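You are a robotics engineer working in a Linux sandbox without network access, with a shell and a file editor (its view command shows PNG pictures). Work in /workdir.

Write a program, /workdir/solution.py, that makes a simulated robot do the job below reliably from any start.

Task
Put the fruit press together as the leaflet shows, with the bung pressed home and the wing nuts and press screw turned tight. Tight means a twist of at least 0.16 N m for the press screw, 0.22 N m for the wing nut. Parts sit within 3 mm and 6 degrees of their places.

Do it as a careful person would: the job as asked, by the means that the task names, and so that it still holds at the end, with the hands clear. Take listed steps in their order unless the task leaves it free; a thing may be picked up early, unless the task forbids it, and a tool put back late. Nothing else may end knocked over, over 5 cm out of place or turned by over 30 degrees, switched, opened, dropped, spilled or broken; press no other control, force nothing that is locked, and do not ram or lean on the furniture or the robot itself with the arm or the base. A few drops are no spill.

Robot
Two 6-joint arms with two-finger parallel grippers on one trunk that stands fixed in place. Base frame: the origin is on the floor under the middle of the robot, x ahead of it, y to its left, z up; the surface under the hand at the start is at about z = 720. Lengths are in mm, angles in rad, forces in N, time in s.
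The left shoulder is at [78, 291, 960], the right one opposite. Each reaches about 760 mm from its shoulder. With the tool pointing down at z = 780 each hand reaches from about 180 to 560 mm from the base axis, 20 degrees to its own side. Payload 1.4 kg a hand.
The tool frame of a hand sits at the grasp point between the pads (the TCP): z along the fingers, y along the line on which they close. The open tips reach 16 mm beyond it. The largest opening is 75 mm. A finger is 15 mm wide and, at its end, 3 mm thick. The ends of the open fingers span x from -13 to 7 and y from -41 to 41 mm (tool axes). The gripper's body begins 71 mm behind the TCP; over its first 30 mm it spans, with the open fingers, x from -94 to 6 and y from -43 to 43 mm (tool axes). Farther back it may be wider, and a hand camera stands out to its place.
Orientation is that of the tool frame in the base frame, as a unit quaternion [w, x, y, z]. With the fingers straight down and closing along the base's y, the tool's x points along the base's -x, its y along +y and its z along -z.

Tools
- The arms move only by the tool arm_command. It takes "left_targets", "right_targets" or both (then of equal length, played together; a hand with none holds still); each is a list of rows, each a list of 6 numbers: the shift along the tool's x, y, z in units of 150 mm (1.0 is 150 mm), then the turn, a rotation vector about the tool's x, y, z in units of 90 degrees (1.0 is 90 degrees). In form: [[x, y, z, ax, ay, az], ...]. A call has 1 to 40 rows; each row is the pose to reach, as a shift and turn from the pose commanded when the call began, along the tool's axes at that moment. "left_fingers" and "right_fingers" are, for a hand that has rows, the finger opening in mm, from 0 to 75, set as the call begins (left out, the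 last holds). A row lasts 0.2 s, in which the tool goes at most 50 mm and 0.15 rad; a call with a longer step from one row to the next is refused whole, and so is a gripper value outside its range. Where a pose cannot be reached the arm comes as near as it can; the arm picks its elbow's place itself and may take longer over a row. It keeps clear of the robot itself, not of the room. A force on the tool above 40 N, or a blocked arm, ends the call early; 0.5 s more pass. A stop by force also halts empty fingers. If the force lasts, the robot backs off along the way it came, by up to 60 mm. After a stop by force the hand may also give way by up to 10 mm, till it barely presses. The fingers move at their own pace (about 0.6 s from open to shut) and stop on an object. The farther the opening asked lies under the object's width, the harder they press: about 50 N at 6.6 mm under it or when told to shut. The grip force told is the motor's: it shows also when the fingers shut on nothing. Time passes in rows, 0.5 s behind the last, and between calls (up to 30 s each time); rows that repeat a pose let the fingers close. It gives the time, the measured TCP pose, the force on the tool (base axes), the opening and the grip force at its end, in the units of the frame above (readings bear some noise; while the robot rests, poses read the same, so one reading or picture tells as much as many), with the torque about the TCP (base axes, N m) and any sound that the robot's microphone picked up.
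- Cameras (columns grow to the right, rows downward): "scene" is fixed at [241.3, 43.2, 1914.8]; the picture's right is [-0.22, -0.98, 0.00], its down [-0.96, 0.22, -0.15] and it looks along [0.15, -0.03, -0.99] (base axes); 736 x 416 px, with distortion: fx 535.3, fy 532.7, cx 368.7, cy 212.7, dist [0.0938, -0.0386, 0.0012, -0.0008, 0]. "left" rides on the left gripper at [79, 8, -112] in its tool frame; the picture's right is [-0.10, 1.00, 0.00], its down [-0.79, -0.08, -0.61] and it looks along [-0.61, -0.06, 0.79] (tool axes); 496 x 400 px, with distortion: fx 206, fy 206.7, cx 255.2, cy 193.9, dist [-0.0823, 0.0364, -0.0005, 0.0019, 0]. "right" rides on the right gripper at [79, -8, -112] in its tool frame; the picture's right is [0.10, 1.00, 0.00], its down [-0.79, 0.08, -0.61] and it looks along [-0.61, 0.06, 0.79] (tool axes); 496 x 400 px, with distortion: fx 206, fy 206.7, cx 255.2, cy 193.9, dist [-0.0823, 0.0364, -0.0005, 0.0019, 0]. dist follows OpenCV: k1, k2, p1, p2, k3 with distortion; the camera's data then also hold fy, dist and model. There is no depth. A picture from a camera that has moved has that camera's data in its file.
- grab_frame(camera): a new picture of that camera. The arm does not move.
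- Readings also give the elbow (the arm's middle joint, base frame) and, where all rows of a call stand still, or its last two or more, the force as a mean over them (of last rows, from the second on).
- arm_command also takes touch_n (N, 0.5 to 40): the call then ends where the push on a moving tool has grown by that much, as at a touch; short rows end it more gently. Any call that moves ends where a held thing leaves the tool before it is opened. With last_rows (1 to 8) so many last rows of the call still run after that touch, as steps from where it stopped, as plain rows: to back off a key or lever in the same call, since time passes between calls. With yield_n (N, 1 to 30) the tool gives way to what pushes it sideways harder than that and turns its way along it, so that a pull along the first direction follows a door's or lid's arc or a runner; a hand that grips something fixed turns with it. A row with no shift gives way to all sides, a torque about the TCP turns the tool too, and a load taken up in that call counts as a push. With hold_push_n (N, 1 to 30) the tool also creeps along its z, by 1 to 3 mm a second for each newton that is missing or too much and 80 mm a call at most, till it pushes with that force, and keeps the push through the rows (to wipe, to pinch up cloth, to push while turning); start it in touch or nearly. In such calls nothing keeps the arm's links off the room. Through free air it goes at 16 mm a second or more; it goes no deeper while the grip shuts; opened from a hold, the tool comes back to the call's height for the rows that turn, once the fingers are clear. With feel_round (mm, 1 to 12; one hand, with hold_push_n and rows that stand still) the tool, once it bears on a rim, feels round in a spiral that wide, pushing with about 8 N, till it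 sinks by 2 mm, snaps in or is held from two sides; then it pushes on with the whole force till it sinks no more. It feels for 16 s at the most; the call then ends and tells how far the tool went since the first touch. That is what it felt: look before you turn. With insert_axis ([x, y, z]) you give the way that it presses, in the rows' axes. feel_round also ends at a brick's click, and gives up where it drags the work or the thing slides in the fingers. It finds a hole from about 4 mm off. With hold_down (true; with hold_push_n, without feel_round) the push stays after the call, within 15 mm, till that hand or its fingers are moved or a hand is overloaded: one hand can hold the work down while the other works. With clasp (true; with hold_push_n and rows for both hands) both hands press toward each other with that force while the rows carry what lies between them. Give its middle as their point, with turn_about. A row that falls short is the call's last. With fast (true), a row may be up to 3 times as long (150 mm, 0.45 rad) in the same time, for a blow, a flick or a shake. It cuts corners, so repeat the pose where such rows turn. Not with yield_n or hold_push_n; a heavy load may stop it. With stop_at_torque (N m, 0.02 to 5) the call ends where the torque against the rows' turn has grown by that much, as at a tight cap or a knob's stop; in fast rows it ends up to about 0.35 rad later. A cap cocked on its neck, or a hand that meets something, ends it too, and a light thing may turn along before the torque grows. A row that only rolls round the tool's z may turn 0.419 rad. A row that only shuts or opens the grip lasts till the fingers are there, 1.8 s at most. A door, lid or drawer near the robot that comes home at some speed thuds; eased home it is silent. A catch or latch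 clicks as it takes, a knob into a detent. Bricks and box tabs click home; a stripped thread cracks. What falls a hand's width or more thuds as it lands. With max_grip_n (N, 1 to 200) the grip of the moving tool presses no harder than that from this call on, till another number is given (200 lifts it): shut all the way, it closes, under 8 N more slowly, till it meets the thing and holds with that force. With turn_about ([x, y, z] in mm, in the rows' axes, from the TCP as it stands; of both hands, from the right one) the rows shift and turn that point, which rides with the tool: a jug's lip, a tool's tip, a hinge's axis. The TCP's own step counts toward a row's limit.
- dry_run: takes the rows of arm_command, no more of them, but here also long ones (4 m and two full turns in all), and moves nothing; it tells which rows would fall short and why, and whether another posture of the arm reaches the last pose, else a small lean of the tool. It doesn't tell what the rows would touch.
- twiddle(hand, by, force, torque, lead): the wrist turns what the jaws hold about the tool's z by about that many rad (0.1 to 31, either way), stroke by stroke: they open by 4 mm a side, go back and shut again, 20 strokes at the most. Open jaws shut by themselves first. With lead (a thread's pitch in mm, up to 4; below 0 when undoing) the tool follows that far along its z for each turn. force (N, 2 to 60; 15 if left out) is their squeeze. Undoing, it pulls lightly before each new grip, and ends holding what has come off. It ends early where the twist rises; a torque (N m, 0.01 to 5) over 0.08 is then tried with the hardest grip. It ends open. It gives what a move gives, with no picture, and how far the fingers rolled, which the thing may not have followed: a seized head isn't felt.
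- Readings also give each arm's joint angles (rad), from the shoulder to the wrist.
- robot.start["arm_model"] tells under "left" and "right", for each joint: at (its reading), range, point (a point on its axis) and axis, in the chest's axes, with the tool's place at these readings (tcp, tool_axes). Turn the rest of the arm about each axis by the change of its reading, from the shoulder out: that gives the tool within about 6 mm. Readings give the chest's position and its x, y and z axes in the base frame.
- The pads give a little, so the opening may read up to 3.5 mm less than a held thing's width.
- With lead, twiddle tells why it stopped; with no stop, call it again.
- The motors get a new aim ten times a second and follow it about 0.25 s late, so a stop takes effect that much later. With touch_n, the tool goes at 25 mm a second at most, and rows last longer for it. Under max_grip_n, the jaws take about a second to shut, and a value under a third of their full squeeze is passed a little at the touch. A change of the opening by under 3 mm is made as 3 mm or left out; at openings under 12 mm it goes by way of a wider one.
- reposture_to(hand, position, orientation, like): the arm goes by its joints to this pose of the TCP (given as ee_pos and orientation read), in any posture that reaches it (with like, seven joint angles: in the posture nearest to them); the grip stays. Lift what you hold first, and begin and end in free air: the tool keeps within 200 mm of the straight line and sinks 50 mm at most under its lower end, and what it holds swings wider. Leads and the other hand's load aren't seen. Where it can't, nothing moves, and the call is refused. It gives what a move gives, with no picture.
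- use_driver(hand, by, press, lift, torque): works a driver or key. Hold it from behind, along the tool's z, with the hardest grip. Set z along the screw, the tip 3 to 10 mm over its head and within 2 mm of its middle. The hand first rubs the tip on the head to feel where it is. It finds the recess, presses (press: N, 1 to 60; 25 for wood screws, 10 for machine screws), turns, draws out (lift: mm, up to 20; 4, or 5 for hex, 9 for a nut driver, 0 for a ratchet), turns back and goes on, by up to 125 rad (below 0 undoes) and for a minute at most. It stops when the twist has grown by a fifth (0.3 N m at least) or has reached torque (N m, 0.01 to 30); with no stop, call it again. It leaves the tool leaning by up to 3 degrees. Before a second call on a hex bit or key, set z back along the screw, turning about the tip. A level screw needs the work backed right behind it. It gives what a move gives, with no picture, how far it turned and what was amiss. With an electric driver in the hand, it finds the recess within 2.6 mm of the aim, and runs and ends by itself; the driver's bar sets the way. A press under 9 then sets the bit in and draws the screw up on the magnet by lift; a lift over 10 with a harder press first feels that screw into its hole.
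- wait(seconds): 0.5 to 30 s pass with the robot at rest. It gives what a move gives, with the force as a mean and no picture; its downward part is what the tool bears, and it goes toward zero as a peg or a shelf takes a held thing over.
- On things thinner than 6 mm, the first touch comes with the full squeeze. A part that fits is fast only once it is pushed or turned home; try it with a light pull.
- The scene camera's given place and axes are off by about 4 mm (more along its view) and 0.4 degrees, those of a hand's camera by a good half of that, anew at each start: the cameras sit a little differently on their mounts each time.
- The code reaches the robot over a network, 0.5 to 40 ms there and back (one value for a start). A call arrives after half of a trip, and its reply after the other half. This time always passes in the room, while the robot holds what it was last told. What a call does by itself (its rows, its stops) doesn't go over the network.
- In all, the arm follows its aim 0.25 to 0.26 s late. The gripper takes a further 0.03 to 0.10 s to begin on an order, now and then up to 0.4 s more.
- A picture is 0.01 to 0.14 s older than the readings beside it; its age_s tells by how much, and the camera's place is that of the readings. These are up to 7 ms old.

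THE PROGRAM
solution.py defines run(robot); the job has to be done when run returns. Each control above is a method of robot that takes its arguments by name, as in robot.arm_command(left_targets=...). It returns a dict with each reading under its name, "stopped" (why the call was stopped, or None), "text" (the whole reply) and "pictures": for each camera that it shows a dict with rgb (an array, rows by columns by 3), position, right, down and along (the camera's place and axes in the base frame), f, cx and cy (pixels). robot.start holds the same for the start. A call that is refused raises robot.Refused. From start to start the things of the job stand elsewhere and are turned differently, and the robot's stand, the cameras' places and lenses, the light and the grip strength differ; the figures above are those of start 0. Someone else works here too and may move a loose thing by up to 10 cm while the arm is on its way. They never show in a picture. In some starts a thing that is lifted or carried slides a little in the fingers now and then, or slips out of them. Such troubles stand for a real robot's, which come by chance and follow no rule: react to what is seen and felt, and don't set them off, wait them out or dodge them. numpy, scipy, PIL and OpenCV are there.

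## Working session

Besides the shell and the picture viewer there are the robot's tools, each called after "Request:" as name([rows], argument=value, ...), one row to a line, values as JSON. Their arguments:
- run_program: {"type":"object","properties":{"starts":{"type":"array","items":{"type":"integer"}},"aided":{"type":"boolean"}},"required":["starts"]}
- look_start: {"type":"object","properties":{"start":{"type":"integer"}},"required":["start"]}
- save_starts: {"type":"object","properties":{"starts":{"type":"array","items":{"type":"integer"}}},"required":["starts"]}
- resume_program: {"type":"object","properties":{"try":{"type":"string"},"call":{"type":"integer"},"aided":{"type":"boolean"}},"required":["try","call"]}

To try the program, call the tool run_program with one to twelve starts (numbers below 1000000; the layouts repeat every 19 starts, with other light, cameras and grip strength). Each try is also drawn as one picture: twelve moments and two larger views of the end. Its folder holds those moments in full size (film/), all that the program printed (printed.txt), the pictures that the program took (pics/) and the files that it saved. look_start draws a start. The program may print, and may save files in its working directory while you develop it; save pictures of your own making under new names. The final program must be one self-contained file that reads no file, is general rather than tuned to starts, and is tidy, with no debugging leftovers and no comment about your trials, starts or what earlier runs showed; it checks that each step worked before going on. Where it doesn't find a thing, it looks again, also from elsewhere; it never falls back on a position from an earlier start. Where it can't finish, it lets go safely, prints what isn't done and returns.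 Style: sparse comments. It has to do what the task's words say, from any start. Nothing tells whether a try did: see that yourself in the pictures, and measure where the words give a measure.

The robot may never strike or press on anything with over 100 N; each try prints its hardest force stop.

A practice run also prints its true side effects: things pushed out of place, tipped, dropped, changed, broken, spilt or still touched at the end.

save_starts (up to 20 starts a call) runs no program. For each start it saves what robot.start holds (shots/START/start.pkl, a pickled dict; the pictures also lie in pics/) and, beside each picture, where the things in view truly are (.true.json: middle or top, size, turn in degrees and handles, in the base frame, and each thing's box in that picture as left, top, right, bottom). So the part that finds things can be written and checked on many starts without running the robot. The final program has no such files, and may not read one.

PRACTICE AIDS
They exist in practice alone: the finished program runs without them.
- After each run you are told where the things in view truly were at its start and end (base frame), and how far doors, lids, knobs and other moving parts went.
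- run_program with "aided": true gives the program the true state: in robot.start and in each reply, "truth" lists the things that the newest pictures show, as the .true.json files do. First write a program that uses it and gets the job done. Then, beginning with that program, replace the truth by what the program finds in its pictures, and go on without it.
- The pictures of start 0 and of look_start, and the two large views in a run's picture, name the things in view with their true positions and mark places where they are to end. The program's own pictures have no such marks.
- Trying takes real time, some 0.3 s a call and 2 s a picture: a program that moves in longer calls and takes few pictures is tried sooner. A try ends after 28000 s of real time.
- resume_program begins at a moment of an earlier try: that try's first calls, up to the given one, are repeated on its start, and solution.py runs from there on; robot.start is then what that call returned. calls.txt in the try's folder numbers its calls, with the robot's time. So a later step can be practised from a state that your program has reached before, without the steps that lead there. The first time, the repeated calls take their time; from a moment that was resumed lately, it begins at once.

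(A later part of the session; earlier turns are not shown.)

View /workdir/tmp/a.png

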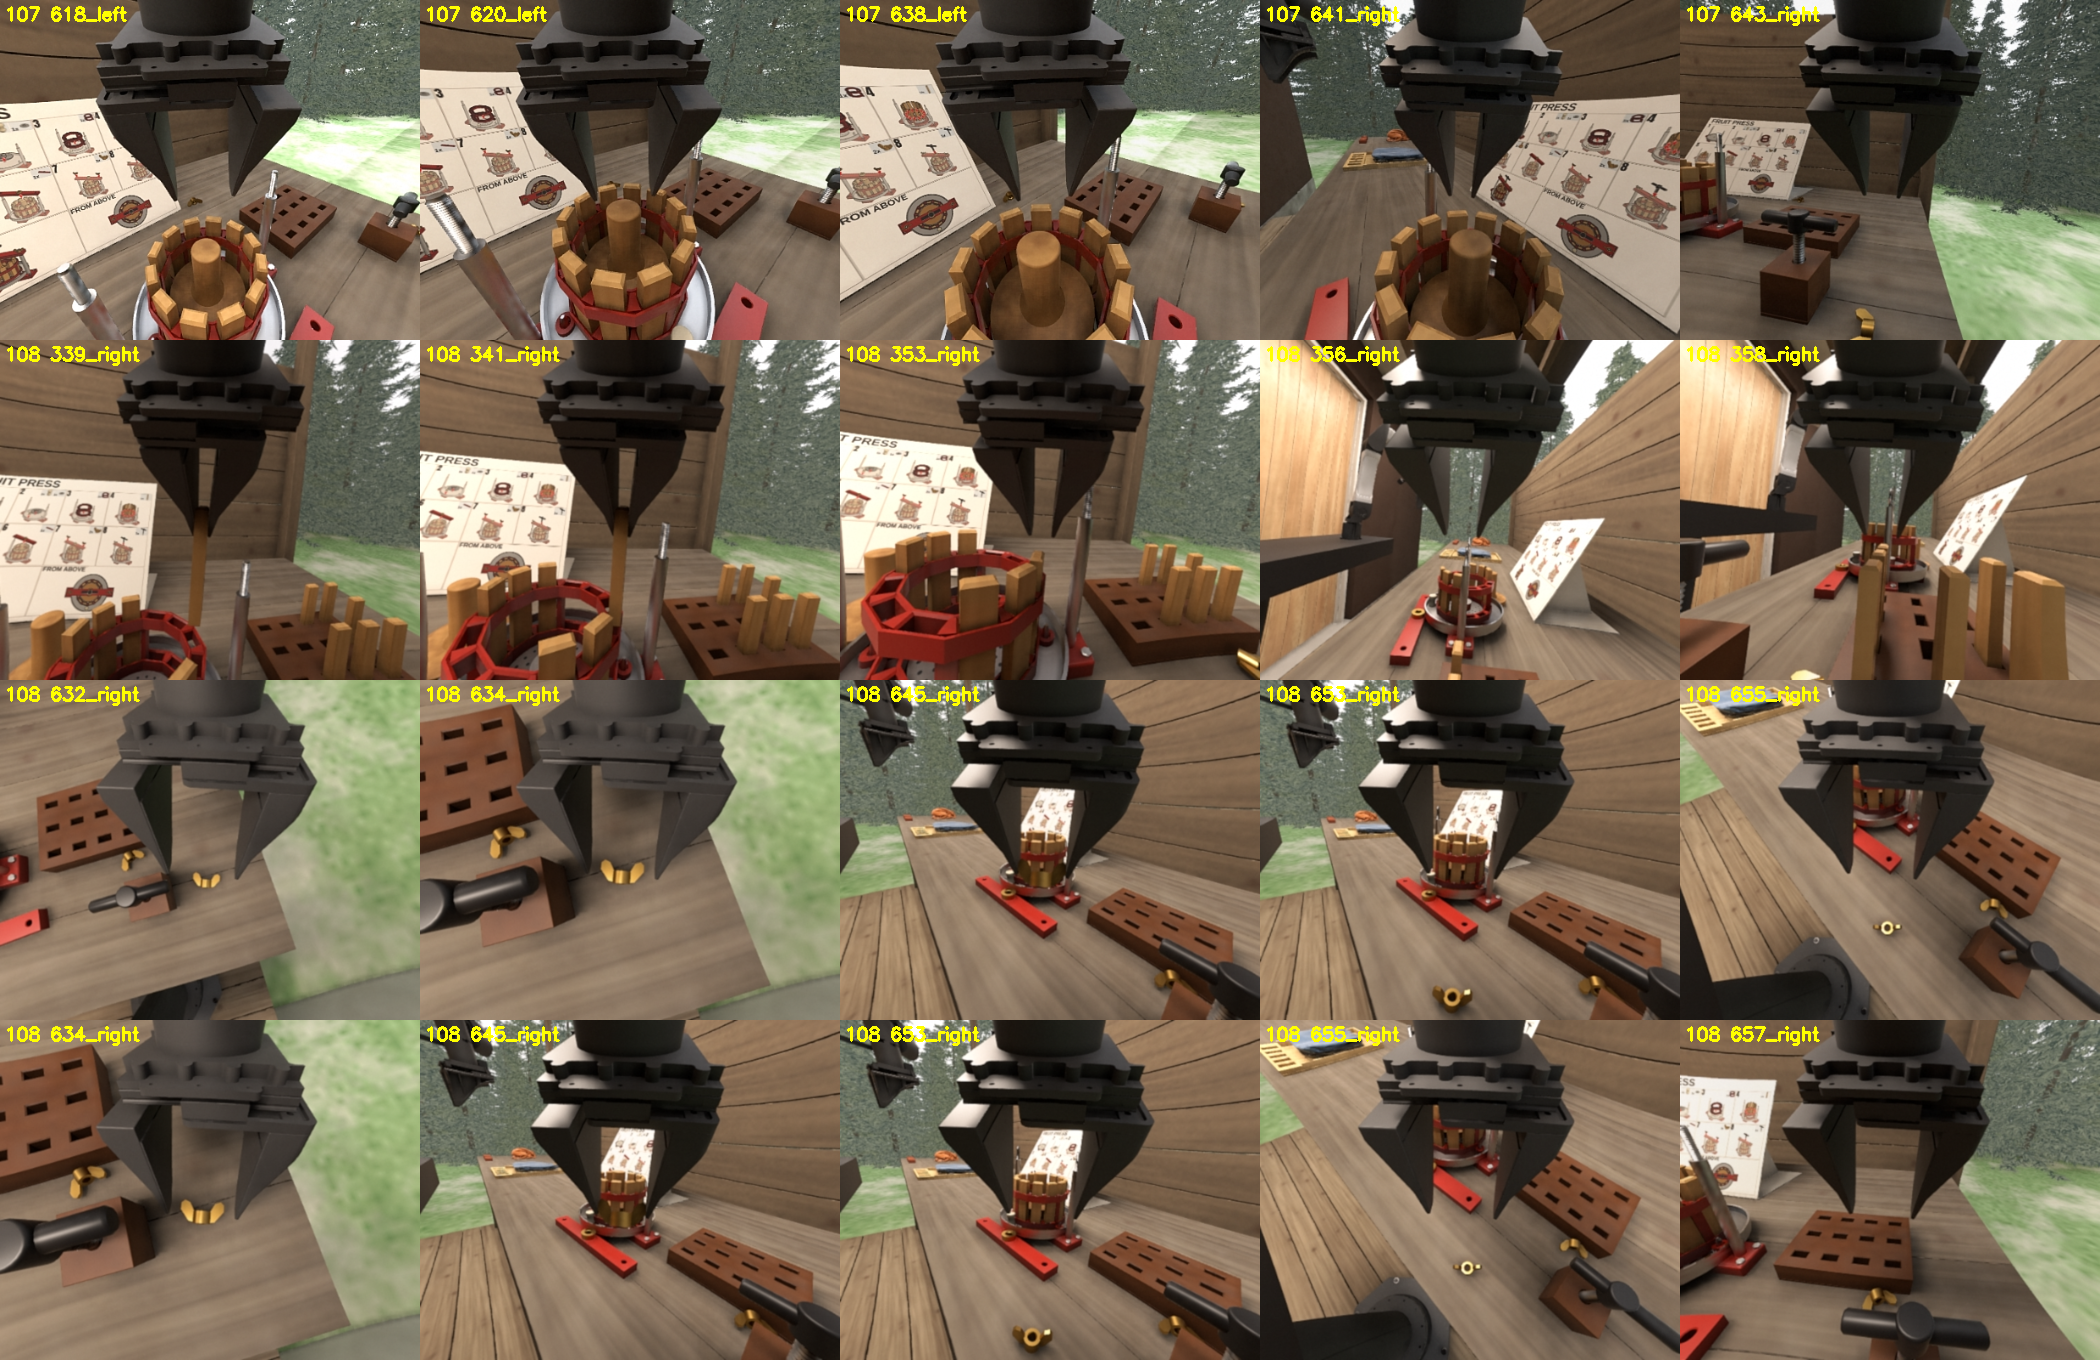

